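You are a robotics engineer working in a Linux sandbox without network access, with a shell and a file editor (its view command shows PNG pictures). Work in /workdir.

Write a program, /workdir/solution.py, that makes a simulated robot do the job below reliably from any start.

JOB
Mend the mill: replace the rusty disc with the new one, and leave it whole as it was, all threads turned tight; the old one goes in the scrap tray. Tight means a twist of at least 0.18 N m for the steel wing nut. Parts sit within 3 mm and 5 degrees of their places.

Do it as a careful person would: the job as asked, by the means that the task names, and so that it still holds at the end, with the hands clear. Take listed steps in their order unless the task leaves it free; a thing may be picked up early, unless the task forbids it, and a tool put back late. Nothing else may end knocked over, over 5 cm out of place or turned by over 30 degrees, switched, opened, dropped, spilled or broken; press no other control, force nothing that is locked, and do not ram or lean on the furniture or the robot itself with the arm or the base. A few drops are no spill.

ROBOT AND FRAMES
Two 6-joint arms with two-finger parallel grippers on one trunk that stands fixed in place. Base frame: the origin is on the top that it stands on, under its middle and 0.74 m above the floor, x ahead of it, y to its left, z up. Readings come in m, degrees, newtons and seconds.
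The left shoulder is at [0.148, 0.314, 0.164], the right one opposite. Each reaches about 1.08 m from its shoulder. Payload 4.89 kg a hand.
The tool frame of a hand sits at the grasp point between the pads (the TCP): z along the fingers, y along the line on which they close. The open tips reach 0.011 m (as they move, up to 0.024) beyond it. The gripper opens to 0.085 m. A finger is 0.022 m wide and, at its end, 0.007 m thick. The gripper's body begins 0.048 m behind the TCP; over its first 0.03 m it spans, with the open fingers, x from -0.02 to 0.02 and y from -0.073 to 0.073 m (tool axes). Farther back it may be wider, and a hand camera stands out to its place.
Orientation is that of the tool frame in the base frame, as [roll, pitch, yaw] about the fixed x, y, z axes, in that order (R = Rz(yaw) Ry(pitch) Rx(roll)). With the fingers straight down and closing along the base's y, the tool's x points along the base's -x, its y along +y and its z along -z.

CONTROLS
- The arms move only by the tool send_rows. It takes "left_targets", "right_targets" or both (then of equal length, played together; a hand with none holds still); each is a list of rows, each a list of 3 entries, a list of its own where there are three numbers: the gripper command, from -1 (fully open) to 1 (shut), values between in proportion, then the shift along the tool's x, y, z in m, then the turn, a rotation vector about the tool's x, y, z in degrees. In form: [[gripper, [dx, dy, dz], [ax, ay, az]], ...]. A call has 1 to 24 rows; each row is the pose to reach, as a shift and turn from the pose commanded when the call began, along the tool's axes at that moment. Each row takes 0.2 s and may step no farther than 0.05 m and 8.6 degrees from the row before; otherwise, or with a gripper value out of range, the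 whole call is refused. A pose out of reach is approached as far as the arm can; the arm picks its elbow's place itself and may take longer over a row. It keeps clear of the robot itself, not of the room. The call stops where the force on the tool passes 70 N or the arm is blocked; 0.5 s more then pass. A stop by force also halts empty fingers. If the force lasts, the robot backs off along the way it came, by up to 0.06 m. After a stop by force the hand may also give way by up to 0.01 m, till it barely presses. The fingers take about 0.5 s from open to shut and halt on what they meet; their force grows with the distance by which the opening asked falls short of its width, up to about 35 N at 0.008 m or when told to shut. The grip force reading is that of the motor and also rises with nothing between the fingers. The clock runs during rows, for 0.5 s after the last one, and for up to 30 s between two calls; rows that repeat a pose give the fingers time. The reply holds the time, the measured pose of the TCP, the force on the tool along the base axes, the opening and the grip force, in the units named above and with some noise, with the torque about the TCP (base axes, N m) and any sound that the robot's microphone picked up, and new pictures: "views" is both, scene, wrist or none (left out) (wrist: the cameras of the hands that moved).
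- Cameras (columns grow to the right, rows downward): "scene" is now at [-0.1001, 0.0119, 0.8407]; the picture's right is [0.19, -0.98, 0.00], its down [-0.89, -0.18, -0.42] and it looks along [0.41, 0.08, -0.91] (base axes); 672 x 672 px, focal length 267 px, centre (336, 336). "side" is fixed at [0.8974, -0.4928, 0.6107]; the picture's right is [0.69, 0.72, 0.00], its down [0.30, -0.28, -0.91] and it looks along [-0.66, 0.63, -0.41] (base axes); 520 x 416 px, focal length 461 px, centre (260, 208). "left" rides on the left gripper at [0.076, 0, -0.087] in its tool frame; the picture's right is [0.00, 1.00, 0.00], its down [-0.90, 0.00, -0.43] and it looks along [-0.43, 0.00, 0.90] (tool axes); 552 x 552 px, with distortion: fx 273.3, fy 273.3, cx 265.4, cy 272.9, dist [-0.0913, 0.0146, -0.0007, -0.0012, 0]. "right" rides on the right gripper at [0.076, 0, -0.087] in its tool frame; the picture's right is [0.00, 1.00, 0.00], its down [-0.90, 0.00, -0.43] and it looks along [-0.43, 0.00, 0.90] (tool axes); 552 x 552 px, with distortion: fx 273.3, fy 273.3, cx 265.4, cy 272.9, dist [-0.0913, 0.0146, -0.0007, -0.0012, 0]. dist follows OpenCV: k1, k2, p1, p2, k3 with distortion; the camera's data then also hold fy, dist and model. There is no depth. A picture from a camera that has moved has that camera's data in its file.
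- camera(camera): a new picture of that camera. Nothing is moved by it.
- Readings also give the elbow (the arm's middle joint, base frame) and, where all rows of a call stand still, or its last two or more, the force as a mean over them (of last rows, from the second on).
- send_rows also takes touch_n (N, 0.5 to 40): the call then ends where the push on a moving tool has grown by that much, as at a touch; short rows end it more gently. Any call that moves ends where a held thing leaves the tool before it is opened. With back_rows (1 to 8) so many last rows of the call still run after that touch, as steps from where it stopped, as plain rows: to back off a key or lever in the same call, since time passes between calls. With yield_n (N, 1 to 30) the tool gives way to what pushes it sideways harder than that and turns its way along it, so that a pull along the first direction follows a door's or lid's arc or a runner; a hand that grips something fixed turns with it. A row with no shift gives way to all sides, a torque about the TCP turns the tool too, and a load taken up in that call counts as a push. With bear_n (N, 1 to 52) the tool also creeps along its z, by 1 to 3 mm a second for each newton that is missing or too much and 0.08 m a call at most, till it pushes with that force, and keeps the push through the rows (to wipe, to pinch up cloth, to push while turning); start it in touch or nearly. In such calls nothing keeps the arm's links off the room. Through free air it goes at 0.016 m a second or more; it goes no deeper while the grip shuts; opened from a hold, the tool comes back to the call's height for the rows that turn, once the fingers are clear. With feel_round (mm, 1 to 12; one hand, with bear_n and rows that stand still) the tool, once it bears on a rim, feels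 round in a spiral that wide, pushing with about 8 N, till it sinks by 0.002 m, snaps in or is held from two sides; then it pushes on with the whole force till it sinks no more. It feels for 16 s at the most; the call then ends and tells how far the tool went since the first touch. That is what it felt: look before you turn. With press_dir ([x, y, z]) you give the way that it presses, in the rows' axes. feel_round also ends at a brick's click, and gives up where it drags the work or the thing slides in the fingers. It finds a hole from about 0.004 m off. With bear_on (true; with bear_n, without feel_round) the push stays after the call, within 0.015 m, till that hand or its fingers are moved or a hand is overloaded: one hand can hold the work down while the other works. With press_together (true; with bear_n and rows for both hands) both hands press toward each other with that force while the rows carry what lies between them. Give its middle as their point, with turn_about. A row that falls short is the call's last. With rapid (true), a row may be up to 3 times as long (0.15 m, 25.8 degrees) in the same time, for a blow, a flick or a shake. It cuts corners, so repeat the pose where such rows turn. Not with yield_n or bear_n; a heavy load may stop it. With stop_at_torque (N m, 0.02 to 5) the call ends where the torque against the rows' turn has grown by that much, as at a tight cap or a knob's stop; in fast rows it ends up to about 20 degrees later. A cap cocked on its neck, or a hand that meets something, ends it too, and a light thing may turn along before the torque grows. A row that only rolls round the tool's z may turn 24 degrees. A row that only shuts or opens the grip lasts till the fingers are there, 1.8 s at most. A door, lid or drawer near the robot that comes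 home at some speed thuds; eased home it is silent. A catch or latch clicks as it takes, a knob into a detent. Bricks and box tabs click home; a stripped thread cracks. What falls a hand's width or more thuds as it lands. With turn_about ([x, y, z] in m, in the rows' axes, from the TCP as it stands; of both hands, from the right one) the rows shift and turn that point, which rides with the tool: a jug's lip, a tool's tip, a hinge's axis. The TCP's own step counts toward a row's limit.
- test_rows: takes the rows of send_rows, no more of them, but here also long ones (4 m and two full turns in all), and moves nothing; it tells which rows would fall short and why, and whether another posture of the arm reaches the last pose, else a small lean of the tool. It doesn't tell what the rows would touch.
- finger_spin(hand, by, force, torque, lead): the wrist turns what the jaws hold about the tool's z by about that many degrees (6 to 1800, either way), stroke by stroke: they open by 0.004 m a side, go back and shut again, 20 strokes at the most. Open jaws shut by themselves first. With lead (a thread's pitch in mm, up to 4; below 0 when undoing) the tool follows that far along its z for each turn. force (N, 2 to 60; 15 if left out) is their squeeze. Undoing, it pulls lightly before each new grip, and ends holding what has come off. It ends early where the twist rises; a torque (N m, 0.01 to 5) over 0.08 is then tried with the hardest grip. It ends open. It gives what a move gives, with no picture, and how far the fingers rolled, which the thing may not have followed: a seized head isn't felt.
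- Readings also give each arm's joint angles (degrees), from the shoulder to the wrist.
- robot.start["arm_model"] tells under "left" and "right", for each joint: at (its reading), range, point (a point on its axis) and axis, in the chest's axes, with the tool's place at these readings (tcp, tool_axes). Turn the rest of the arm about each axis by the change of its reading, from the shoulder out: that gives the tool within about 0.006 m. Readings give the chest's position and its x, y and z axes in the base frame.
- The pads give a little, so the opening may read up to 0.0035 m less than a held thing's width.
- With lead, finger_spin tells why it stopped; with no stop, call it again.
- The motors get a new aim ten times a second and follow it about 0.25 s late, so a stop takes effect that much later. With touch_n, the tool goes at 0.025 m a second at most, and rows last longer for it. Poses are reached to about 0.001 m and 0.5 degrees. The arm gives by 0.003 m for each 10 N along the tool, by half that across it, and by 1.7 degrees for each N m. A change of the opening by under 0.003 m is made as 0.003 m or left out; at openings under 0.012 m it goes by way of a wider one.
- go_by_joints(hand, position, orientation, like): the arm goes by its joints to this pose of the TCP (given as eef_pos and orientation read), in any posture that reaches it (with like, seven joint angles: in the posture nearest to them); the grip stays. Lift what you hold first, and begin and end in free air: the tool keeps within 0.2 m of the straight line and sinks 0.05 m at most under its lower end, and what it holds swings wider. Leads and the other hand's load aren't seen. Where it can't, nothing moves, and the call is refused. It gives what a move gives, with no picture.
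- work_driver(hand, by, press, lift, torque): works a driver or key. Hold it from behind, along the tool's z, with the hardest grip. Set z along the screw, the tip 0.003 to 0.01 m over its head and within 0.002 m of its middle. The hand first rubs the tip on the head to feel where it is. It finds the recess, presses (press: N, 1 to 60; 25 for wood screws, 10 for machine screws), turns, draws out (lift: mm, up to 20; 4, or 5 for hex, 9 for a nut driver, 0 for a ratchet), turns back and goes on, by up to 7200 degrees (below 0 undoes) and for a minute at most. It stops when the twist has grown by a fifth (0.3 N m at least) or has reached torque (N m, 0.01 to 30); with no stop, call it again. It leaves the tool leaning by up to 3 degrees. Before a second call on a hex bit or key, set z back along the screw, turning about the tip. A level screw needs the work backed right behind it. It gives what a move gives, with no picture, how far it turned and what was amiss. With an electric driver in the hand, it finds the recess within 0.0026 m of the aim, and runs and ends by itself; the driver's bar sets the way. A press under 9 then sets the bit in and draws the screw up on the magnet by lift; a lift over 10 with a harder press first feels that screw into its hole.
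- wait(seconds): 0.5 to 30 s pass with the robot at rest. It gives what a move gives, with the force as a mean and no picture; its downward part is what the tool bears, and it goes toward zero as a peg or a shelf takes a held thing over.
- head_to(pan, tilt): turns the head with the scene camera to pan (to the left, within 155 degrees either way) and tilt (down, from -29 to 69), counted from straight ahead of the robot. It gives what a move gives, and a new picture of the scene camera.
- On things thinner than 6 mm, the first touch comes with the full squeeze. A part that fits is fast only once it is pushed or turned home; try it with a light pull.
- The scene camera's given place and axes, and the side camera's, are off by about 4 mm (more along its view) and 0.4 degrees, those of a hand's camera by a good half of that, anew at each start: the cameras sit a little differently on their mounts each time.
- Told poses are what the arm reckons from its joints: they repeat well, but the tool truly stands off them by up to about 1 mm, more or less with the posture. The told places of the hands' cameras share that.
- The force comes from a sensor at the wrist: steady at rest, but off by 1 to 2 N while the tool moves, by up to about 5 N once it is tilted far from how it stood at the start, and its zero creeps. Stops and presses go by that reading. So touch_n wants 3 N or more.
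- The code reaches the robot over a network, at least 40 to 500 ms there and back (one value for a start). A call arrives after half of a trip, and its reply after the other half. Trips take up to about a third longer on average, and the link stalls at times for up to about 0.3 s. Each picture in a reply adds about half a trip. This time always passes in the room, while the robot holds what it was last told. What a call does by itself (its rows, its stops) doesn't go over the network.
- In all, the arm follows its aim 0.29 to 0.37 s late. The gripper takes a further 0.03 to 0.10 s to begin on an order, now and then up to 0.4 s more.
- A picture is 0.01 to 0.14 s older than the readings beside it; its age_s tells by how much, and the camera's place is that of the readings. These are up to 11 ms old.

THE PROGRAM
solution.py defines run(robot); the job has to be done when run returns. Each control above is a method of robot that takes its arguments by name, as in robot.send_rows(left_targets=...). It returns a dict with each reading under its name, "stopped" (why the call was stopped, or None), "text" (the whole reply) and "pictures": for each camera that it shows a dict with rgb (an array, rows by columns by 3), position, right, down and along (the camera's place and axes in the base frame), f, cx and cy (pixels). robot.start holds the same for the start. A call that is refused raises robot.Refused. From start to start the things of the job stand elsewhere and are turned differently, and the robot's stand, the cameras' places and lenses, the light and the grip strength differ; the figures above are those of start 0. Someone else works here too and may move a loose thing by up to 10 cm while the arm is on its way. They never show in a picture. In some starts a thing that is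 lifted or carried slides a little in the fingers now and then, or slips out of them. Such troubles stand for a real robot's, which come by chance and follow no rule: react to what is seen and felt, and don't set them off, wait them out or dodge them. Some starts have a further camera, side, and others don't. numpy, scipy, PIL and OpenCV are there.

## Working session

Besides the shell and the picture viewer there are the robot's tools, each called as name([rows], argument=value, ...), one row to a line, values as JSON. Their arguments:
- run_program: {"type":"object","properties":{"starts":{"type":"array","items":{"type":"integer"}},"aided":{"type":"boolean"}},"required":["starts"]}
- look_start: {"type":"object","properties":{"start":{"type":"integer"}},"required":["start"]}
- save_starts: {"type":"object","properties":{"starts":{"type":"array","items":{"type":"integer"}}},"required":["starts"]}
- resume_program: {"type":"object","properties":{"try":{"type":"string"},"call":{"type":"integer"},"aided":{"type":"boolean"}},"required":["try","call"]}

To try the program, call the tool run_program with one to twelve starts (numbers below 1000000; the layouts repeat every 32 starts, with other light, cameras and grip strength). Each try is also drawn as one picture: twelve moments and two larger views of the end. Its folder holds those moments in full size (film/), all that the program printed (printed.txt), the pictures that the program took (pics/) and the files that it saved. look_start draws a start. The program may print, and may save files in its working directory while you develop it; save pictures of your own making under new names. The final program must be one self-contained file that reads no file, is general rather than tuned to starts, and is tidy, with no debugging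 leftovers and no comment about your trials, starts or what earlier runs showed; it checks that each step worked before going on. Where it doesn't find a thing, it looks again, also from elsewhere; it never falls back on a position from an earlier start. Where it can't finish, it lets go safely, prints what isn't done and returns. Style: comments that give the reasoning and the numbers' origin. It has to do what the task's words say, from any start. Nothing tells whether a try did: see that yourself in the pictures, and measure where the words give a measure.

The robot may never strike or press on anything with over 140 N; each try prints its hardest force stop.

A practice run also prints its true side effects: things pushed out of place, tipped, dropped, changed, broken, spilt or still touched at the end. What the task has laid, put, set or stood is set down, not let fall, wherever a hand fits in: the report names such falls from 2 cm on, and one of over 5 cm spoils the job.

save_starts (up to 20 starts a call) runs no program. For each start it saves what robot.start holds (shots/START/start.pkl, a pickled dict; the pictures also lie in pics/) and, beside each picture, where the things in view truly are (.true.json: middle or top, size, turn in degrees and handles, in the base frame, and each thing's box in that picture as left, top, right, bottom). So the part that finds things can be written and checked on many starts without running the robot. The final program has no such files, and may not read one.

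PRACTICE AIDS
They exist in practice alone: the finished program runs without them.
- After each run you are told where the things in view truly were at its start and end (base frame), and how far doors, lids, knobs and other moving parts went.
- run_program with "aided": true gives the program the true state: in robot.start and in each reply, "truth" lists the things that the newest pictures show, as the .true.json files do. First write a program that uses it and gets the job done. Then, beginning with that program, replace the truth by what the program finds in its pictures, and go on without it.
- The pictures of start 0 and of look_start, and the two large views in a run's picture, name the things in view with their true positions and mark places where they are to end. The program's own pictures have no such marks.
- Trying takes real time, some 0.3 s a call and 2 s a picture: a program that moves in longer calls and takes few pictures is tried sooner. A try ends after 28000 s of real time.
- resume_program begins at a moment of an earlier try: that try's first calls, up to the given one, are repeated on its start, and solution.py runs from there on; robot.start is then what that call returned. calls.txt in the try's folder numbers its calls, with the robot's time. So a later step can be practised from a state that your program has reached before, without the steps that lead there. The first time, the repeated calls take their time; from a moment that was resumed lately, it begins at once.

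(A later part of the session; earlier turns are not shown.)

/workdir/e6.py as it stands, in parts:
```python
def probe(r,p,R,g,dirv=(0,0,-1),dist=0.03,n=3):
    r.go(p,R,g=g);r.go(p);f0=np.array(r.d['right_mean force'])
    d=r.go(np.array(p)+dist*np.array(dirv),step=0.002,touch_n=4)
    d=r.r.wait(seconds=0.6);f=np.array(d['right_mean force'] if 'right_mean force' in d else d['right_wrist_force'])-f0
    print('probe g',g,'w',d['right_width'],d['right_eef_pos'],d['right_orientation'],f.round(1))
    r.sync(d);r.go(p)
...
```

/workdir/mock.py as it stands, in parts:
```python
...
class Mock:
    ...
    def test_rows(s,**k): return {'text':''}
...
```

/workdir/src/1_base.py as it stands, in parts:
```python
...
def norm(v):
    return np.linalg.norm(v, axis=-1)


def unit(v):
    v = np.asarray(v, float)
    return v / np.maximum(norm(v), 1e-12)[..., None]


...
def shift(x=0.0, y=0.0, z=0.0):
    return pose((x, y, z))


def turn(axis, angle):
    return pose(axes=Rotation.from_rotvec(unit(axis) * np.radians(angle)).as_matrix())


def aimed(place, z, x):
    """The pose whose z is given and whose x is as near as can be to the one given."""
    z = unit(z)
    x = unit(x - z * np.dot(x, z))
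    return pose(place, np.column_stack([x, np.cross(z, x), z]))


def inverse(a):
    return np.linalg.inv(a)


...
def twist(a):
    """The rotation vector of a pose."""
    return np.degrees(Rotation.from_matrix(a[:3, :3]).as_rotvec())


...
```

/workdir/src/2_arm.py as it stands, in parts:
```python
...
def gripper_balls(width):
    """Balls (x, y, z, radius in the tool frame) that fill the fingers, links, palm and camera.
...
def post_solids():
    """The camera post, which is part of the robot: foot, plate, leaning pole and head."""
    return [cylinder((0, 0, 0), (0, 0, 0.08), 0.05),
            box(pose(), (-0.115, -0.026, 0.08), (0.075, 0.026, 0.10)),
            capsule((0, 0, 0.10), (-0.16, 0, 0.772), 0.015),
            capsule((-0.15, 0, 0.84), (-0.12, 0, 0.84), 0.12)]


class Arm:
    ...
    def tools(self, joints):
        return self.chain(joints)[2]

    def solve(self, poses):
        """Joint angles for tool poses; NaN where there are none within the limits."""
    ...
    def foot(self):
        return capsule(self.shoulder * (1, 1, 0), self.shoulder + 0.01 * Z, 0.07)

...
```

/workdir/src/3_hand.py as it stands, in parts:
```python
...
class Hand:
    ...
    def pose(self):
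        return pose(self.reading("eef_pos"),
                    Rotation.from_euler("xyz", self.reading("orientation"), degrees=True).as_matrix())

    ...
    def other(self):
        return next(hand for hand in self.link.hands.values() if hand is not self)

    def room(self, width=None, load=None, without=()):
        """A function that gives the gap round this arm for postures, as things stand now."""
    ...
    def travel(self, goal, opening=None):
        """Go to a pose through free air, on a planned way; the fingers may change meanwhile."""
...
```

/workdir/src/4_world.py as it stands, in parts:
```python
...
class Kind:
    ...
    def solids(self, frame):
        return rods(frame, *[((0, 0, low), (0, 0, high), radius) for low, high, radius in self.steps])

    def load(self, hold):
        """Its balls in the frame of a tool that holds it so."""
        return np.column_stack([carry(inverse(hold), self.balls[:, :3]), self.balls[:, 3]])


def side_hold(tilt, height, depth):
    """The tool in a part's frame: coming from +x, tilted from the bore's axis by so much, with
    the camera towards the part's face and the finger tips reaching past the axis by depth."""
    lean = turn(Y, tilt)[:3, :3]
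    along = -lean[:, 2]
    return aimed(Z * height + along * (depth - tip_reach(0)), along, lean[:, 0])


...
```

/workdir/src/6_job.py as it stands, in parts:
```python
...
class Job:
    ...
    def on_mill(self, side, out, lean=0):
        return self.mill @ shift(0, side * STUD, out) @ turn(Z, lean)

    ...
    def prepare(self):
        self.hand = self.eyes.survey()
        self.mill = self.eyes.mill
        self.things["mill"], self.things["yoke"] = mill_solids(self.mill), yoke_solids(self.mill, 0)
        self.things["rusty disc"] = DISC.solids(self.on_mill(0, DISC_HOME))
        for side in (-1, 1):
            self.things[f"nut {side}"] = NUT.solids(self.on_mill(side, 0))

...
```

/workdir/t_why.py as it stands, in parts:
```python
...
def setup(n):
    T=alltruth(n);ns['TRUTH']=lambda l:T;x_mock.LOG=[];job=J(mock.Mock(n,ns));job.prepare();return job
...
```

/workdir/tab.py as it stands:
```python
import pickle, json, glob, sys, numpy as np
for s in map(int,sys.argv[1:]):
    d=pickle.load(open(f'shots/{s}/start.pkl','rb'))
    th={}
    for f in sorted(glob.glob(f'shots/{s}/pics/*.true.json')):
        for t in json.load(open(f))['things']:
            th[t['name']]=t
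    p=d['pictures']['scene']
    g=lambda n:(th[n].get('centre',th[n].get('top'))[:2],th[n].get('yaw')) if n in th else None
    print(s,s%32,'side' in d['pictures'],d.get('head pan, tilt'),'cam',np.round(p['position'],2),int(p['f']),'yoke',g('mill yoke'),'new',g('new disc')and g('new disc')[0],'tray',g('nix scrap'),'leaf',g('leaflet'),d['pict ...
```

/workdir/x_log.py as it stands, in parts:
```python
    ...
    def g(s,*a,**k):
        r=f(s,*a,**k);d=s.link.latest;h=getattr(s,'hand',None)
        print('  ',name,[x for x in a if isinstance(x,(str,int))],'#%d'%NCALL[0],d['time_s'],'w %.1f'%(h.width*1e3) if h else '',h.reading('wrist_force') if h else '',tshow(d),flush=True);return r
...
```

```bash
cd /workdir && cat e15.py | head -60; echo ----; cat e14.py | head -50; echo; head -c 1500 runs/023_start7/printed.txt; cat lib0.py | head -70
```

```text
def run(robot):
    l=H(robot,'left');l.g=1
    u=np.array([1.,0,0]);R=grip(u,75)
    p=np.array([0.1+0.012,0.1,0.125])-R[:,2]*0.012+u*0.022   # slide 34
    def st(tag):
        d=l.d;print(tag,d['time_s'],d['left_eef_pos'],d['left_orientation'],d['left_wrist_force'],truth(d,'rusty')[0][0],truth(d,'rusty')[0][2],(d['stopped'] or '')[:150],extra(d) or '')
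    for off in ([0,0,0],[0,0.001,0],[0,0,-0.001],[0,0,0.001],[0,0.0025,0],[0,-0.002,0.002]):
        l.go(p+off,R);l.go(p+off-u*0.012,step=0.001,touch_n=5);st(off)
        if l.d['stopped']:
            d=robot.send_rows(left_targets=[l.row(l.p,l.R)]*3,bear_n=8,feel_round=4,press_dir=(l.R.T@-u).tolist());l.sync(d);st(' feel')
        l.go(np.r_[p[0],l.p[1:]],step=0.01)
----
def run(robot):
    l=H(robot,'left');l.g=1-40/42.5
    u=np.array([1.,0,0]);R=grip(u,75)
    p=np.array([0.1+0.012,0.1,0.125])-R[:,2]*0.012
    l.go(p-R[:,2]*0.07,R,views='wrist');l.go(p,views='wrist',step=0.01);l.go(p,g=1);l.show()
    for s in (3,6,10,13,16,19,22,25,28,31,34):
        l.go(p+u*s/1e3,step=0.005,views='wrist' if s in(13,22,28,34) else 'none');l.show(s);print(truth(l.d,'yoke'),truth(l.d,'rusty'))
        if l.d['stopped']: break

[ 74.7  -0.3  30.5 120.5 124.4  89.7] 10.4
[  43.7  -23.   106.1   82.9   90.  -136.1] 12.6
0 90 0 row 15 gap before/at [11. 11.] the arm would meet the robot's body
0 75 0 row 10 gap before/at [ 4. -1.] the arm would meet the robot's body
0 70 0 row 7 gap before/at [-5. -9.] the arm would meet the robot's body
0 70 10 row 6 gap before/at [-4. -8.] the arm would meet the robot's body
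0 70 20 row 5 gap before/at [-5. -9.] the arm would meet the robot's body
0 70 -20 row 9 gap before/at [3. 3.] the arm would meet the robot's body
0 55 30 row 1 gap before/at [ 22. -44.] the arm would meet the robot's body
0 110 0 row 19 gap before/at [7. 4.] the arm would meet the robot's body
0 90 35 row 17 gap before/at [2. 2.] the arm would meet the robot's body
-0.06 90 0 row 22 gap before/at [-2. -7.] the arm would meet the robot's body
-0.06 75 0 row 18 gap before/at [-3. -8.] the arm would meet the robot's body
-0.06 70 0 row 17 gap before/at [ -5. -10.] the arm would meet the robot's body
-0.06 70 10 row 7 gap before/at [-3. -8.] the arm would meet the robot's body
-0.06 70 20 row 6 gap before/at [-4. -8.] the arm would meet the robot's body
-0.06 70 -20 free, min gap 1.0
-0.06 55 30 row 1 gap before/at [ 30. -43.] the arm would meet the robot's body
-0.06 110 0 free, min gap 5.0
-0.06 90 35 row 14 gap before/at [14. 14.] the arm would meet the robot's body
0.06 90 0 row 21 gap before/at [ 2. -2.] the arm would meet the robot's body
0.06 75 0 row 10 gap before/at [ -6. -10.] the arm woulimport numpy as np, time, json, pickle
from scipy.spatial.transform import Rotation as Rot
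np.set_printoptions(precision=4,suppress=True,linewidth=200)
def frame(z,x):
    z=np.array(z,float);z/=np.linalg.norm(z);x=np.array(x,float);x-=z*(x@z);x/=np.linalg.norm(x)
    return np.column_stack([x,np.cross(z,x),z])
def rpy(R): return Rot.from_matrix(R).as_euler('xyz',degrees=True).tolist()
def rv(v): return Rot.from_rotvec(np.radians(np.array(v,float))).as_matrix()
class H:
    def __init__(s,robot,hand):
        s.r=robot;s.h=hand;s.g=-1.0;s.sync(robot.start)
    def sync(s,d):
        s.d=d;s.p=np.array(d[s.h+'_eef_pos'],float);s.R=Rot.from_euler('xyz',d[s.h+'_orientation'],degrees=True).as_matrix()
    def row(s,p,R,g=None):
        return [float(s.g if g is None else g),(s.R.T@(np.array(p)-s.p)).tolist(),np.degrees(Rot.from_matrix(s.R.T@R).as_rotvec()).tolist()]
    def test(s,*poses):
        return s.r.test_rows(**{s.h+'_targets':[s.row(p,R) for p,R in poses]})
    def go(s,p,R=None,g=None,step=0.03,ang=8,**kw):
        p=np.array(p,float);R=s.R if R is None else R
        if g is not None: s.g=g
        w=Rot.from_matrix(s.R.T@R).as_rotvec()
        n=max(1,int(np.ceil(np.linalg.norm(p-s.p)/step)),int(np.ceil(np.degrees(np.linalg.norm(w))/ang)))
        P=[(s.p+(p-s.p)*i/n,s.R@Rot.from_rotvec(w*i/n).as_matrix()) for i in range(1,n+1)]
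        while P:
            c,P=P[:24],P[24:]
            k=dict(kw)
            if P: k.pop('views',None)
            d=s.r.send_rows(**{s.h+'_targets':[s.row(a,b) for a,b in c]},**k)
            s.d=d
            if d['stopped']:
                print('STOPPED',d['stopped'][:70]);s.sync(d);return d
            s.p,s.R=c[-1]
        e=np.linalg.norm(np.array(d[s.h+'_eef_pos'])-s.p)
        if 'out of reach' in d['text']:
            print('SHORT',[l for l in d['text'].split('\n') if 'out of reach' in l]);s.sync(d)
        return d
    def joints(s,p,R,like=None):
        kw={} if like is None else {'like':list(map(float,like))}
        d=s.r.go_by_joints(hand=s.h,position=list(map(float,p)),orientation=rpy(R),**kw)
        s.sync(d);return d
    def show(s,tag='',q=False):
        d=s.d;h=s.h
        print(tag,'t',d['time_s'],'p',d[h+'_eef_pos'],d[h+'_orientation'],'F',d[h+'_wrist_force'],'T',d[h+'_ft_torque'],'w',d[h+'_width'],d[h+'_grasp_force'],d[h+'_joint angles'] if q else '',(d['stopped'] or '')[:80],extra(d) or '')
import warnings; warnings.filterwarnings('ignore')
CAMP=np.array([0.076,0,-0.087]); CAMR=np.array([[0,1,0],[-0.9028,0,-0.43],[-0.43,0,0.9028]]).T
def campose(pos,target,up):
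    """tool pose for a camera at pos looking at target, picture's up towards 'up'"""
    a=np.array(target,float)-pos;a/=np.linalg.norm(a);d=-np.array(up,float);d-=a*(d@a);d/=np.linalg.norm(d)
    Rc=np.column_stack([np.cross(d,a),d,a]);R=Rc@CAMR.T
    u,_,vt=np.linalg.svd(R);R=u@vt
    return np.array(pos)-R@CAMP,R

STD=('time_s','left_','right_','chest','head pan','pictures')
def extra(d): return [l[:300] for l in d['text'].split('\n') if not l.startswith(STD) and 'joints allow' not in l and not l.startswith(('truth','stop'))]
def truth(d,name):
    t=d.get('truth') or []
    if isinstance(t,dict): t=t.get('things',[])
    return [(x.get('centre'),x.get('yaw'),x.get('tilt'),x.get('foot_top_z')) for x in t if name in x['name']]
def path(h,P,**kw):
    while P:
        c,P=P[:24],P[24:]
        d=h.r.send_rows(**{h.h+'_targets':[h.row(*a) for a in c]},**kw);h.d=d
        if d['stopped'] or 'out of reach' in d['text']:
            print('STOP',(d['stopped'] or str(extra(d)))[:200]);h.sync(d);return d
        h.p,h.R=np.array(c[-1][0]),c[-1][1]
        if len(c[-1])>2: h.g=c[-1][2]
    return d
LOOP=[(-12,13),(-13,0),(-10,-8),(-5.5,-12),(-9,-3),(-13,9),(-29,10),(-39,12),(-46,8),(-48,4),(-44,12),(-26,14)]
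def pawl(h,c,u,R,s,sign=1,n=1,w=36,**kw):
    """c: nut base centre when tight; s: advance; sign=1 undo"""
```

```bash
cd /workdir && python3 - <<'E'
import sys;sys.argv=['',0]
from t_why import *
np.set_printoptions(precision=1,suppress=True,linewidth=200)
import json,glob
for s in (0,3,1,7,17,19,5):
    fs=sorted(glob.glob(f'runs/024_start{s}/pics/*'))
    print(s,[f.split('/')[-1] for f in fs][-4:])
print(json.load(open(sorted(glob.glob('runs/024_start1/pics/*right.json'))[-1])))
E
```

```text
0 ['000_side.json', '000_side.png', '004_scene.json', '004_scene.png']
3 ['100_scene.json', '100_scene.png', '101_right.json', '101_right.png']
1 ['009_scene.json', '009_scene.png', '010_right.json', '010_right.png']
7 ['008_scene.json', '008_scene.png', '009_right.json', '009_right.png']
17 ['096_scene.json', '096_scene.png', '097_right.json', '097_right.png']
19 ['083_scene.json', '083_scene.png', '084_right.json', '084_right.png']
5 ['126_scene.json', '126_scene.png', '127_right.json', '127_right.png']
{'position': [0.2083, -0.2177, 0.1207], 'right': [0.2564, -0.9665, -0.0007], 'down': [-0.7343, -0.1952, 0.6502], 'along': [-0.6285, -0.1663, -0.7599], 'f': 273.3, 'cx': 265.4, 'cy': 272.9, 'fy': 273.3, 'dist': [-0.0913, 0.0146, -0.0007, -0.0012, 0], 'model': 'radial', 'age_s': 0.138}
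```

```bash
cd /workdir && diff <(cat runs/023_start7/solution.py) <(cat src/1_base.py src/2_arm.py src/3_hand.py) | grep '^<' | tail -40; tail -c 1500 runs/023_start7/printed.txt; head -c 1200 runs/022_start7/printed.txt
```

```text
<         parts = [room(joints[first:first + 500]) for first in range(0, len(joints), 500)]
<         return np.concatenate(parts).reshape(poses.shape[:-2])
<             self.aim = self.pose if why else part[-1]
<     def travel(self, goal, without=()):
<         """Go to a pose through free air, on a planned way."""
<         room = self.room(load=self.load, without=without)
<     def wrench(self, about=None):
<         """Force and torque on the tool at rest, the torque about a point (else the TCP)."""
<         self.send([self.aim] * 2)
<         force, torque = self.reading("wrist_force"), self.reading("ft_torque")
<         if about is not None:
<             torque = torque + np.cross(self.pose[:3, 3] - about, force)
<         return force, torque
< 
< 
< import re
< np.set_printoptions(precision=4,suppress=True,linewidth=200)
< def gp(c,beta,phi,u=-X):
<     up=turn(u,phi)[:3,:3]@Z;b=np.radians(beta);z=-(np.cos(b)*u+np.sin(b)*up)
<     return aimed(c-z*0.01,z,-u)
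< def run(robot):
<     L=Link(robot);l,r=L.hands['left'],L.hands['right']
<     L.things['deck']=[box(pose(),(-.1,-.6,-.04),(.6,.6,0)),box(pose(),(0.1,-.1,0),(.4,.1,.26)),box(pose(),(0.25,0,0),(.6,.6,.28))]
<     r.travel(aimed((0.25,-0.25,0.4),-Z,X+0.3*Y*-1))
<     l.travel(l.arm.tools([75,0,30,120,125,90])[0]);print(l.joints,L.latest['time_s'])
<     robot.camera(camera='scene')
<     r.travel(gp(np.array([0.2,-0.1,0.35]),90,0));print(r.joints,L.latest['time_s'])
<     import sys
<     for w in (0.03,):
<       r.grip(w)
<       for y in (0,-0.06,0.06,0.16):
<         for beta,phi in ((90,0),(75,0),(70,0),(70,10),(70,20),(70,-20),(55,30),(110,0),(90,35)):
<             P=[gp(np.array([0.2,y,0.125]),beta,phi)]+[gp(np.array([0.11-0.005*k,y,0.125]),beta,phi) for k in range(23)]
<             back=inverse(r.aim);rows=[[1-2*w/.085,(back@p)[:3,3].tolist(),twist(back@p).tolist()] for p in P]
<             t=robot.test_rows(right_targets=rows)['text']
<             g=r.gaps(P,without=['deck'])+SELF_GAP
<             m=re.search(r'row (\d+): ([^;)]*)',t)
<             if m:
<                 k=int(m.group(1))-1;print(y,beta,phi,'row',k,'gap before/at',(g[max(k-1,0):k+1]*1e3).round(0),m.group(2))
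<             else: print(y,beta,phi,'free, min gap',(g.min()*1e3).round(0))
the arm would meet the robot's body
-0.06 70 0 row 17 gap before/at [ -5. -10.] the arm would meet the robot's body
-0.06 70 10 row 7 gap before/at [-3. -8.] the arm would meet the robot's body
-0.06 70 20 row 6 gap before/at [-4. -8.] the arm would meet the robot's body
-0.06 70 -20 free, min gap 1.0
-0.06 55 30 row 1 gap before/at [ 30. -43.] the arm would meet the robot's body
-0.06 110 0 free, min gap 5.0
-0.06 90 35 row 14 gap before/at [14. 14.] the arm would meet the robot's body
0.06 90 0 row 21 gap before/at [ 2. -2.] the arm would meet the robot's body
0.06 75 0 row 10 gap before/at [ -6. -10.] the arm would meet the robot's body
0.06 70 0 row 5 gap before/at [-4. -8.] the arm would meet the robot's body
0.06 70 10 row 4 gap before/at [-3. -7.] the arm would meet the robot's body
0.06 70 20 row 6 gap before/at [-2. -6.] the arm would meet the robot's body
0.06 70 -20 row 7 gap before/at [-2. -6.] the arm would meet the robot's body
0.06 55 30 row 1 gap before/at [41. -0.] the arm would meet the robot's body
0.06 110 0 free, min gap 5.0
0.06 90 35 free, min gap 17.0
0.16 90 0 free, min gap 2.0
0.16 75 0 row 10 gap before/at [ 3. -0.] the arm would meet the robot's body
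0.16 70 0 row 6 gap before/at [ 1. -2.] the arm would meet the robot's body
0.16 70 10 free, min gap 23.0
0.16 70 20 free, min gap 44.0
0.16 70 -20 row 1 gap before/at [59. -6.] the arm would meet the robot's body
0.16 55 30 free, min gap 20.0
0.16 110 0 free, min gap 62.0
0.16 90 35 free, min gap 7.0
Traceback (most recent call last):
  File "solution.py", line 468, in run
    l.travel(l.arm.tools([75,0,45,45,90,0])[0]);print(l.joints,L.latest['time_s'])
    ~~~~~~~~^^^^^^^^^^^^^^^^^^^^^^^^^^^^^^^^^^^
  File "solution.py", line 429, in travel
    raise Trouble(f"no free way was found for the {self.name} arm")
<run_path>.Trouble: no free way was found for the left arm
```

```bash
cd /workdir && cat > x_probe.py <<'E'
import re,pickle
def run(robot):
    job=Job(robot);job.prepare();h=job.hand;rnd=np.random.default_rng(int(abs(robot.start['right_eef_pos'][0])*1e4));data=[]
    hubs=[aimed((0.2,-0.15,0.2),-Z,X),aimed((0.2,-0.15,0.2),-Z,-Y),aimed((0.25,-0.2,0.15),-Z,Y),
          pose((-0.01,-0.2,0.06))@turn(Z,180)@side_hold(75,.0225,.017),job.on_mill(0,0)@shift(0.12,0,-0.03)@side_hold(80,.02,.017),
          h.arm.tools([-30,-10,60,120,125,90])[0],h.arm.tools([20,0,60,0,60,0])[0]]
    body=post_solids()+h.other.arm.solids(h.other.joints,.085)
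    for hub in hubs:
        try: h.travel(hub,0.04)
        except Trouble as e: print('hub',e);continue
        n=0
        for tries in range(600):
            d=unit(rnd.normal(size=3))*0.3;w=rnd.normal(size=3)*rnd.choice([10,40,70])
            ts=np.linspace(0,1,101)[1:];P=np.array([pose(d*t)@h.aim@turn(w,norm(w)*t) for t in ts])
            q=h.arm.solve(P);g=h.arm.room(q,gripper_balls(.04),body,[])
            bad=np.isnan(q[:,0])|(np.r_[0,np.abs(np.diff(q,axis=0)).max(1)]>20);end=np.argmax(bad) if bad.any() else len(g)
            hit=np.nonzero(g[:end]<-0.025)[0];end=hit[0]+1 if len(hit) else end
            if end<3 or g[:end].min()>0.025: continue
            idx=np.nonzero(g[:end]<0.05)[0];idx=idx[np.unique(np.linspace(0,len(idx)-1,24).round().astype(int))]
            back=inverse(h.aim);rows=[[0.06,(back@p)[:3,3].tolist(),twist(back@p).tolist()] for p in P[idx]]
            try: t=robot.test_rows(**{h.name+'_targets':rows})['text']
            except robot.Refused as e: print(e);continue
            data.append(dict(P=P[idx],q=q[idx],text=t,other=h.other.joints));n+=1
            if n>=60: break
    pickle.dump(data,open('probe.pkl','wb'));print(len(data));print(data[3]['text'][:600])
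E
./build.sh src/1_base.py src/2_arm.py src/3_hand.py src/4_world.py x_truth.py src/6_job.py x_log.py x_probe.py
```

```text
1014 solution.py
```

run_program(starts=[7,26], aided=true)

```text
start 7: the program crashed; ended at 0 s after 0 calls; force stops 0; side effects: none; picture: runs/025_start7/film.png
truly, at the start (base frame, m): new disc middle [0.175, -0.233, 0.021], turned -48.0 degrees; mill yoke middle [0.092, 0.0, 0.124], turned 180.0 degrees; steel wing nut middle [0.066, -0.06, 0.125], turned 177.0 degrees; steel wing nut middle [0.066, 0.06, 0.125], turned 177.0 degrees; rusty disc middle [0.108, 0.0, 0.124], turned 0.0 degrees; nix scrap top [0.063, 0.211, 0.004], turned -77.0 degrees; leaflet middle [0.355, 0.242, 0.133], turned -105.0 degrees; hand mill crank middle [0.315, -0.001, 0.053], turned to 0.0 degrees (shut 0.0, open 360.0)
truly, at the end (base frame, m): new disc middle [0.175, -0.233, 0.021], turned -48.0 degrees; mill yoke middle [0.092, 0.0, 0.124], turned 180.0 degrees; steel wing nut middle [0.066, -0.06, 0.125], turned 177.0 degrees; steel wing nut middle [0.066, 0.06, 0.125], turned 177.0 degrees; rusty disc middle [0.108, 0.0, 0.124], turned 0.0 degrees; nix scrap top [0.063, 0.211, 0.004], turned -77.0 degrees; leaflet middle [0.355, 0.242, 0.133], turned -105.0 degrees; hand mill crank middle [0.315, -0.001, 0.053], turned to 0.0 degrees (shut 0.0, open 360.0)
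truly, parts that move: hand mill crank turns from 0 (shut) to 360 (open) degrees: 0 at the start, 0 to 0 on the way, 0 at the end
Traceback (most recent call last):
  File "solution.py", line 992, in run
    job=Job(robot);job.prepare();h=job.hand;rnd=np.random.default_rng(int(abs(robot.start['right_eef_pos'][0])*1e4));data=[]
                   ~~~~~~~~~~~^^
  File "solution.py", line 640, in prepare
    self.hand = self.eyes.survey()
                ~~~~~~~~~~~~~~~~^^
  File "solution.py", line 578, in survey
    link=s.link;T=TRUTH(link)
                  ^^^^^
NameError: name 'TRUTH' is not defined

start 26: the program crashed; ended at 0 s after 0 calls; force stops 0; side effects: none; picture: runs/025_start26/film.png
truly, at the start (base frame, m): new disc middle [0.312, -0.107, 0.021], turned 99.0 degrees; mill yoke middle [0.092, 0.0, 0.124], turned 180.0 degrees; steel wing nut middle [0.066, -0.06, 0.125], turned 177.0 degrees; steel wing nut middle [0.066, 0.06, 0.125], turned 177.0 degrees; rusty disc middle [0.108, 0.0, 0.124], turned 0.0 degrees; nix scrap top [0.032, 0.175, 0.004], turned -129.0 degrees; leaflet middle [0.371, 0.309, 0.133], turned -86.0 degrees
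truly, at the end (base frame, m): new disc middle [0.312, -0.107, 0.021], turned 99.0 degrees; mill yoke middle [0.092, 0.0, 0.124], turned 180.0 degrees; steel wing nut middle [0.066, -0.06, 0.125], turned 177.0 degrees; steel wing nut middle [0.066, 0.06, 0.125], turned 177.0 degrees; rusty disc middle [0.108, 0.0, 0.124], turned 0.0 degrees; nix scrap top [0.032, 0.175, 0.004], turned -129.0 degrees; leaflet middle [0.371, 0.309, 0.133], turned -86.0 degrees
Traceback (most recent call last):
  File "solution.py", line 992, in run
    job=Job(robot);job.prepare();h=job.hand;rnd=np.random.default_rng(int(abs(robot.start['right_eef_pos'][0])*1e4));data=[]
                   ~~~~~~~~~~~^^
  File "solution.py", line 640, in prepare
    self.hand = self.eyes.survey()
                ~~~~~~~~~~~~~~~~^^
  File "solution.py", line 578, in survey
    link=s.link;T=TRUTH(link)
                  ^^^^^
NameError: name 'TRUTH' is not defined
```

```bash
cd /workdir && head -6 x_run.py >> x_log.py && tail -n +7 x_run.py > t && mv t x_run.py && tail -7 x_log.py && ./build.sh src/1_base.py src/2_arm.py src/3_hand.py src/4_world.py x_truth.py src/6_job.py x_log.py x_probe.py
```

```text
Hand.wrench=wrench
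WALL2=0
def TRUTH(link):
    T={t['name']:t for t in tlist(link.robot.start) if 'nut' not in t['name']}
    if T['mill yoke']['centre'][0]>0.1: T['leaflet']={'centre':[-.204,-.198,0],'yaw':90}
    T.setdefault('leaflet',{'centre':[.4,.25,0],'yaw':90})
    return T
1020 solution.py
```

run_program(starts=[7,26], aided=true)

```text
start 7: the program ran to its end; ended at 89 s after 434 calls; force stops 0; side effects: none; picture: runs/026_start7/film.png
truly, at the start (base frame, m): new disc middle [0.175, -0.233, 0.021], turned -48.0 degrees; mill yoke middle [0.092, 0.0, 0.124], turned 180.0 degrees; steel wing nut middle [0.066, -0.06, 0.125], turned 177.0 degrees; steel wing nut middle [0.066, 0.06, 0.125], turned 177.0 degrees; rusty disc middle [0.108, 0.0, 0.124], turned 0.0 degrees; nix scrap top [0.063, 0.211, 0.004], turned -77.0 degrees; leaflet middle [0.355, 0.242, 0.133], turned -105.0 degrees; hand mill crank middle [0.315, -0.001, 0.053], turned to 0.0 degrees (shut 0.0, open 360.0)
truly, at the end (base frame, m): new disc middle [0.175, -0.233, 0.021], turned -48.0 degrees; mill yoke middle [0.092, 0.0, 0.124], turned 180.0 degrees; steel wing nut middle [0.066, -0.06, 0.125], turned 177.0 degrees; steel wing nut middle [0.066, 0.06, 0.125], turned 177.0 degrees; rusty disc middle [0.108, 0.0, 0.124], turned 0.0 degrees; nix scrap top [0.063, 0.211, 0.004], turned -77.0 degrees
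truly, parts that move: hand mill crank turns from 0 (shut) to 360 (open) degrees: 0 at the start, 0 to 0 on the way, 0 at the end
   best park [[65.0, 26.0, 1029.0], 90, 0] gap 60
420
right hand would fall short: row 19, 20, 21, 22, 23, 24 (row 19: the arm would meet the robot's body; short by 0.007 m and 1.0 degrees; no clear posture reaches the last pose from here; it does with the tool turned by [14.0, 4.0, 1.0] degrees about the base axes)

start 26: the program ran to its end; ended at 138 s after 435 calls; force stops 0; side effects: none; picture: runs/026_start26/film.png
truly, at the start (base frame, m): new disc middle [0.312, -0.107, 0.021], turned 99.0 degrees; mill yoke middle [0.092, 0.0, 0.124], turned 180.0 degrees; steel wing nut middle [0.066, -0.06, 0.125], turned 177.0 degrees; steel wing nut middle [0.066, 0.06, 0.125], turned 177.0 degrees; rusty disc middle [0.108, 0.0, 0.124], turned 0.0 degrees; nix scrap top [0.032, 0.175, 0.004], turned -129.0 degrees; leaflet middle [0.371, 0.309, 0.133], turned -86.0 degrees
truly, at the end (base frame, m): new disc middle [0.312, -0.107, 0.021], turned 99.0 degrees; mill yoke middle [0.092, 0.0, 0.124], turned 180.0 degrees; steel wing nut middle [0.066, -0.06, 0.125], turned 177.0 degrees; steel wing nut middle [0.066, 0.06, 0.125], turned 177.0 degrees; rusty disc middle [0.108, 0.0, 0.124], turned 0.0 degrees; nix scrap top [0.032, 0.175, 0.004], turned -129.0 degrees
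truly, parts that move: hand mill crank turns from 0 (shut) to 360 (open) degrees: 0 at the start, 0 to 0 on the way, 0 at the end
   best park [[65.0, 26.0, 1029.0], 90, 0] gap 60
420
right hand would fall short: row 13, 14, 15, 16, 17, 18, 19, 20, 21, 22, 23, 24 (row 13: the arm would meet the robot's body; short by 0.005 m and 2.0 degrees; no clear posture reaches the last pose from here)
```

```bash
cd /workdir && cat > t_fit.py <<'E'
import sys;sys.argv=['',0]
from t_why import *
import re,collections
np.set_printoptions(precision=1,suppress=True,linewidth=200)
job=setup(7);arm=job.hand.arm
D=[d for s in (7,26) for d in pickle.load(open(f'runs/026_start{s}/probe.pkl','rb'))]
free=[];hit=[];why_=collections.Counter()
for d in D:
    m=re.search(r'\(row (\d+): ([^;)]*)',d['text'])
    if not m: free+=list(d['q']);continue
    k=int(m.group(1))-1;why_[m.group(2)]+=1
    free+=list(d['q'][:k])
    if 'body' in m.group(2): hit.append((d['q'][k],d['q'][k-1] if k else None))
free=np.array(free);print(why_,len(free),len(hit))
def segdist(P,a,b):
    off=P-a[:,None];way=(b-a)[:,None];t=np.clip((off*way).sum(2)/np.maximum((way*way).sum(2),1e-12),0,1);return norm(off-t[...,None]*way)
def feats(q,other):
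    limbs,tool=arm.limbs(q);n=len(q)
    parts={f'L{i}':a[:,None]+(b-a)[:,None]*np.linspace(0,1,21)[:,None] for i,(a,b,r) in enumerate(limbs)}
    tp=lambda pts:np.einsum('nij,kj->nki',tool[:,:3,:3],np.array(pts,float))+tool[:,None,:3,3]
    parts['G']=tp([(0,0,z) for z in np.linspace(-.11,-.06,6)]);parts['tcp']=tp([(0,0,z) for z in np.linspace(-.03,0,4)]);parts['cam']=tp([(.083,0,-.101)])
    parts['kn']=tp([(0,.055,-.07),(0,-.055,-.07)])
    R={}
    for k,P in parts.items():
        for i,s in enumerate(post_solids()): R[k,f'post{i}']=s(P).min(1)
        if k not in('L0','L1','L2'): R[k,'foot']=arm.foot()(P).min(1)+.07
        for i,(a,b,r) in enumerate(limbs[:4]):
            if k[0]!='L' or (int(k[1])>=4 and i<2) or (int(k[1])==6 and i<4): R[k,f'L{i}']=segdist(P,a,b).min(1)
        R[k,'other']=np.min([s(P).min(1) for s in other],0)
    return R
other=job.hand.other.arm.solids(D[0]['other'],.085)
F=feats(free,other);Hq=np.array([h[0] for h in hit]);Hh=feats(Hq,other)
if __name__=='__main__':
  lo={k:v.min() for k,v in F.items()}
  expl=np.array([[Hh[k][i]<lo[k] for k in F] for i in range(len(Hq))]);keys=list(F)
  left=np.ones(len(Hq),bool)
  while True:
    c=expl[left].sum(0);j=c.argmax()
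    if c[j]==0: break
    print(keys[j],'min free %.1f'%(lo[keys[j]]*1e3),'explains',c[j]);left&=~expl[:,j]
  print('unexplained',left.sum())
  for i in np.nonzero(left)[0][:40]:
    r=sorted((Hh[k][i]-lo[k],k) for k in F)[:3];print(Hq[i],[(k,round(v*1e3),round(lo[k]*1e3)) for v,k in r])
E
python3 t_fit.py
```

```text
Counter({"the arm would meet the robot's body": 523, 'the arm would meet the other arm': 5, 'joint 4 at its end (1 is at the shoulder': 1}) 14194 523
('L3', 'foot') min free 139.5 explains 23
('L5', 'post2') min free 37.2 explains 19
('L6', 'post2') min free 39.5 explains 13
('L4', 'L0') min free 145.7 explains 10
('kn', 'L0') min free 86.9 explains 8
('kn', 'L3') min free 53.1 explains 8
('kn', 'post2') min free 14.5 explains 6
('kn', 'foot') min free 96.8 explains 6
('L4', 'post2') min free 40.8 explains 5
('L6', 'L0') min free 157.3 explains 3
('cam', 'L0') min free 93.0 explains 3
('L3', 'post0') min free 50.0 explains 2
('G', 'L0') min free 117.6 explains 2
('tcp', 'foot') min free 108.6 explains 2
('tcp', 'L3') min free 54.7 explains 2
('cam', 'post2') min free 24.3 explains 2
('L1', 'post0') min free 127.6 explains 1
('L3', 'post2') min free 54.4 explains 1
('L4', 'other') min free 94.2 explains 1
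('L5', 'post0') min free 31.5 explains 1
('L6', 'L1') min free 129.4 explains 1
('G', 'post2') min free 30.5 explains 1
('G', 'foot') min free 135.5 explains 1
('G', 'L1') min free 107.7 explains 1
('tcp', 'post2') min free 14.6 explains 1
('tcp', 'L0') min free 94.5 explains 1
('tcp', 'L1') min free 72.8 explains 1
('cam', 'post0') min free 2.9 explains 1
('cam', 'foot') min free 104.3 explains 1
('cam', 'L2') min free 203.0 explains 1
('kn', 'post1') min free -5.8 explains 1
unexplained 394
[  11.2  -34.6  159.2  137.7   97.4 -154.8] [(('L0', 'post2'), 0, 257), (('L0', 'post0'), 0, 235), (('L0', 'post3'), 2, 620)]
[  38.7  -65.9  159.1  116.4   89.9 -102.6] [(('L3', 'foot'), 3, 139), (('L4', 'foot'), 3, 139), (('L0', 'post3'), 3, 620)]
[  73.6   56.6  143.4  233.8  141.7 -147. ] [(('L5', 'post0'), 11, 32), (('L6', 'post0'), 16, 27), (('L6', 'post1'), 32, 30)]
[  25.7  -66.2  138.3   72.2  102.4 -153.1] [(('L0', 'post3'), 0, 620), (('tcp', 'L0'), 7, 95), (('L0', 'post2'), 9, 257)]
[  14.6  -32.3  159.1  194.4   27.9 -102.9] [(('L0', 'post2'), 1, 257), (('L0', 'post3'), 1, 620), (('L0', 'post0'), 1, 235)]
[ -16.8  -41.   143.2   79.9   78.3 -161.6] [(('L0', 'other'), 8, 615), (('L0', 'post1'), 8, 248), (('G', 'L0'), 17, 118)]
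[ 86.9 -14.1 105.4  81.7  97.5 -94.1] [(('kn', 'post2'), 2, 15), (('L6', 'post2'), 4, 39), (('L5', 'post2'), 7, 37)]
[  29.9  -15.8  159.6  146.5   91.6 -155.9] [(('L0', 'post3'), 1, 620), (('L4', 'L1'), 3, 134), (('L5', 'L1'), 3, 115)]
[  18.2  -66.3  150.    92.1   86.3 -132.8] [(('L0', 'post3'), 0, 620), (('L0', 'post2'), 3, 257), (('L0', 'post0'), 3, 235)]
[  50.3  -66.6  159.2  117.8  126.2 -145.5] [(('L3', 'foot'), 2, 139), (('L4', 'foot'), 2, 139), (('L4', 'L1'), 5, 134)]
[  20.7  -63.   144.2   80.3   85.9 -162.5] [(('L0', 'post3'), 0, 620), (('L0', 'post2'), 4, 257), (('L0', 'post0'), 5, 235)]
[  45.9  -54.7  150.    90.1   85.1 -144.3] [(('L0', 'post3'), 7, 620), (('G', 'L0'), 11, 118), (('kn', 'L0'), 13, 87)]
[  13.6  -71.9  159.2  122.3   88.4 -162.7] [(('L0', 'post2'), 1, 257), (('L0', 'post0'), 1, 235), (('L0', 'post3'), 1, 620)]
[  27.6  -82.   140.8   78.5   94.9 -118.2] [(('L0', 'post3'), 0, 620), (('L0', 'post2'), 11, 257), (('L0', 'post0'), 13, 235)]
[  69.6   -4.8  130.5  117.3   84.8 -109.2] [(('tcp', 'post0'), 19, 7), (('tcp', 'post1'), 21, -5), (('G', 'post2'), 21, 31)]
[  23.7  -68.6  145.2   83.2   78.8 -154.8] [(('L0', 'post3'), 0, 620), (('L0', 'post2'), 7, 257), (('L0', 'post0'), 8, 235)]
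[  85.7  -34.9  131.7  136.3  155.8 -126.5] [(('kn', 'L3'), 28, 53), (('G', 'L3'), 45, 69), (('L6', 'L3'), 47, 70)]
[  32.7  -66.1  136.4   70.3  103.7 -148.3] [(('L0', 'post3'), 1, 620), (('tcp', 'L0'), 12, 95), (('tcp', 'foot'), 17, 109)]
[  38.6  -44.3  159.3  134.6   57.4 -117.9] [(('L3', 'foot'), 2, 139), (('L4', 'foot'), 2, 139), (('L0', 'post3'), 3, 620)]
[  -4.6  -61.   159.3  127.6   67.6 -155.7] [(('L0', 'post1'), 0, 248), (('L0', 'other'), 1, 615), (('L3', 'foot'), 1, 139)]
[  28.5   17.8  159.9  163.7  109.8 -167.2] [(('L5', 'L1'), 0, 115), (('L0', 'post3'), 0, 620), (('L4', 'L1'), 1, 134)]
[  38.7  -57.9  156.5  101.5   92.  -145.8] [(('L6', 'L0'), 1, 157), (('L0', 'post3'), 3, 620), (('kn', 'L0'), 18, 87)]
[  49.5  -50.2  159.1  116.   103.3 -133.1] [(('L3', 'foot'), 3, 139), (('L4', 'foot'), 3, 139), (('L4', 'L1'), 5, 134)]
[  87.2    0.5  145.9  144.4  105.6 -107.9] [(('kn', 'post0'), 7, 2), (('G', 'post0'), 24, 28), (('kn', 'post2'), 27, 15)]
[  28.1  -58.1  155.4  101.2   89.1 -160.5] [(('L0', 'post3'), 0, 620), (('L6', 'L0'), 8, 157), (('L0', 'post2'), 12, 257)]
[  79.     4.9  121.9  113.4  107.2 -113.8] [(('L5', 'post2'), 8, 37), (('tcp', 'post1'), 9, -5), (('L6', 'post2'), 17, 39)]
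[  6.9 -66.7 130.7  64.2  88.7 -72.4] [(('L0', 'post0'), 0, 235), (('L0', 'post2'), 0, 257), (('L0', 'post1'), 1, 248)]
[  7.4 -69.2 140.7  79.   83.8 -81.1] [(('L0', 'post0'), 0, 235), (('L0', 'post2'), 0, 257), (('L0', 'post1'), 1, 248)]
[ 46.4   5.1 159.7 185.5 132.4 -77.2] [(('L5', 'L0'), 1, 127), (('L4', 'L1'), 2, 134), (('L4', 'L0'), 2, 146)]
[ 77.1  33.2  70.9  19.1 150.3  79.4] [(('L2', 'post3'), 3, 244), (('L1', 'post3'), 3, 249), (('kn', 'L3'), 21, 53)]
[ -2.3 -53.4 141.7  80.5  90.7 -89.6] [(('L0', 'post1'), 0, 248), (('L0', 'other'), 0, 615), (('L0', 'post0'), 4, 235)]
[ 25.1 -11.  159.5 144.8  95.7 -65.6] [(('L0', 'post3'), 0, 620), (('L4', 'L1'), 3, 134), (('L5', 'L1'), 4, 115)]
[ -40.3  -64.   124.8   60.1   94.8 -121.3] [(('L0', 'other'), 44, 615), (('L2', 'post2'), 48, 26), (('L0', 'post1'), 48, 248)]
[ 27.8 -18.1 159.3 140.6  93.6 -66.2] [(('L0', 'post3'), 0, 620), (('L4', 'L1'), 4, 134), (('L4', 'L0'), 5, 146)]
[ 87.  -16.2 117.1  75.9 105.5  11.5] [(('L6', 'post2'), 2, 39), (('L5', 'post2'), 12, 37), (('L0', 'post3'), 52, 620)]
[  -7.2  -60.2  148.7   93.    92.8 -104.4] [(('L0', 'post1'), 1, 248), (('L0', 'other'), 1, 615), (('L0', 'post0'), 8, 235)]
[ -9.2 -53.  144.4  85.9  86.6 -94.8] [(('L0', 'post1'), 2, 248), (('L0', 'other'), 2, 615), (('L0', 'post0'), 10, 235)]
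[  21.   -48.5  144.3   85.    82.8 -106. ] [(('L0', 'post3'), 0, 620), (('L0', 'post2'), 5, 257), (('L0', 'post0'), 6, 235)]
[ -10.3  -57.1  130.    46.7   72.2 -111.9] [(('L0', 'post1'), 3, 248), (('L0', 'other'), 3, 615), (('L0', 'post0'), 11, 235)]
[ 56.3   8.1 154.7 210.   55.7 -48.7] [(('kn', 'post2'), 6, 15), (('L0', 'post3'), 15, 620), (('L2', 'post3'), 28, 244)]
```

```bash
cd /workdir && python3 tab.py 0 32 64 1 2 3 5 7 26 11 17 19 | cut -c1-110; cat > t_fit2.py <<'E'
from t_fit import *
for k in [('G','post2'),('G','post0'),('G','post1'),('L6','post2'),('L5','post2'),('L3','post2'),('cam','post2'),('kn','post2'),('G','L0'),('tcp','L0'),('cam','L0'),('kn','L0'),('G','foot'),('G','L3'),('kn','L3'),('cam','L3')]:
    print(k,'free',np.sort(F[k])[[0,1,2,5,10,20,50,100]]*1e3,'hit',np.sort(Hh[k])[[0,2,5,10,20,40]]*1e3)
E
python3 t_fit2.py
```

```text
0 0 True [11.2, 65.1] cam [-0.1   0.01  0.84] 266 yoke ([0.108, 0.1], 0.0) new [0.135, 0.173] tray ([0.145, -0
32 0 True [-2.3, 68.5] cam [-0.1  -0.    0.84] 266 yoke ([0.108, 0.1], 0.0) new [0.135, 0.173] tray ([0.145, -
64 0 True [2.9, 67.6] cam [-0.1   0.    0.84] 278 yoke ([0.108, 0.1], 0.0) new [0.135, 0.173] tray ([0.145, -0
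1 1 True None cam [0.45 0.23 1.11] 820 yoke ([0.092, 0.0], 180.0) new [0.109, -0.244] tray ([0.093, 0.232], -5
2 2 True None cam [ 0.27 -0.06  1.16] 494 yoke ([0.092, -0.1], 180.0) new [0.057, -0.188] tray ([0.168, 0.08],
3 3 True None cam [-0.15  0.07  1.08] 624 yoke ([0.092, 0.1], 180.0) new [0.325, 0.02] tray ([0.038, 0.191], -
5 5 True None cam [-0.01  0.06  1.13] 591 yoke ([0.092, 0.0], 180.0) new [0.1, -0.12] tray ([0.068, 0.186], -8
7 7 True None cam [ 0.21 -0.16  1.18] 645 yoke ([0.092, 0.0], 180.0) new [0.175, -0.233] tray ([0.063, 0.211],
26 26 True None cam [-0.01  0.05  1.22] 539 yoke ([0.092, 0.0], 180.0) new [0.312, -0.107] tray ([0.032, 0.175
11 11 True None cam [-0.31  0.16  1.4 ] 923 yoke ([0.092, 0.0], 180.0) new [0.043, -0.166] tray ([0.124, 0.234
17 17 True None cam [ 0.25 -0.06  1.19] 663 yoke ([0.093, -0.05], -180.0) new [0.259, -0.176] tray ([0.04, 0.1
19 19 True None cam [ 0.23 -0.05  1.25] 514 yoke ([0.092, 0.05], 180.0) new [0.024, -0.115] tray ([0.066, 0.15
Counter({"the arm would meet the robot's body": 523, 'the arm would meet the other arm': 5, 'joint 4 at its end (1 is at the shoulder': 1}) 14194 523
('G', 'post2') free [30.5 35.2 37.6 40.  42.4 46.  52.5 57.2] hit [28.3 36.6 39.  42.5 50.2 55.3]
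('G', 'post0') free [28.4 30.8 32.6 36.4 40.1 44.8 55.  61.9] hit [29.  33.8 41.  48.5 60.  87.1]
('G', 'post1') free [27.3 27.3 27.6 28.3 29.6 32.2 37.2 46.3] hit [27.4 34.  39.2 47.4 59.7 86.6]
('L6', 'post2') free [39.5 39.7 39.8 40.9 42.2 44.1 48.1 52.6] hit [30.4 35.4 35.9 37.3 41.5 48.8]
('L5', 'post2') free [37.2 37.9 38.7 39.1 40.1 41.8 44.1 47.7] hit [30.4 33.5 33.9 35.4 37.2 39.3]
('L3', 'post2') free [54.4 55.2 56.9 62.3 65.7 69.7 77.8 89.6] hit [ 53.4  56.8  58.2  64.3  71.4 121.2]
('cam', 'post2') free [24.3 24.9 25.4 29.1 33.4 37.8 49.6 64.6] hit [ 18.8  31.9  45.4  69.9  95.6 111.2]
('kn', 'post2') free [14.5 14.6 15.5 17.8 19.4 21.3 24.2 28.2] hit [10.2 12.2 12.8 16.1 20.7 34.8]
('G', 'L0') free [117.6 121.9 122.1 126.4 128.  132.1 140.1 144.8] hit [113.4 118.8 123.5 127.3 134.7 140.2]
('tcp', 'L0') free [ 94.5  98.5 102.8 105.8 108.9 111.5 116.  120.8] hit [ 91.   99.4 104.3 107.1 112.5 120.8]
('cam', 'L0') free [ 93.   93.4  97.3 101.  103.2 108.2 118.4 131.7] hit [ 84.4  89.6 101.6 114.3 137.8 159.5]
('kn', 'L0') free [ 86.9  86.9  88.2  91.1  94.3  97.  102.2 106. ] hit [76.7 81.9 85.3 88.  94.8 99.8]
('G', 'foot') free [135.5 141.6 142.5 143.3 145.3 149.1 155.9 163.7] hit [126.3 138.3 140.5 148.3 163.  172.3]
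('G', 'L3') free [ 69.2  76.5  77.2  82.1  87.4  91.7  97.8 103.3] hit [ 73.6  74.4  88.3  91.3  98.1 106.9]
('kn', 'L3') free [53.1 54.6 54.9 56.2 57.4 60.  63.4 70.2] hit [45.  51.1 52.6 53.2 67.1 81.5]
('cam', 'L3') free [35.5 36.2 36.3 38.2 39.2 42.6 47.2 52.6] hit [ 36.5  55.6  59.9  71.   85.4 111.7]
```

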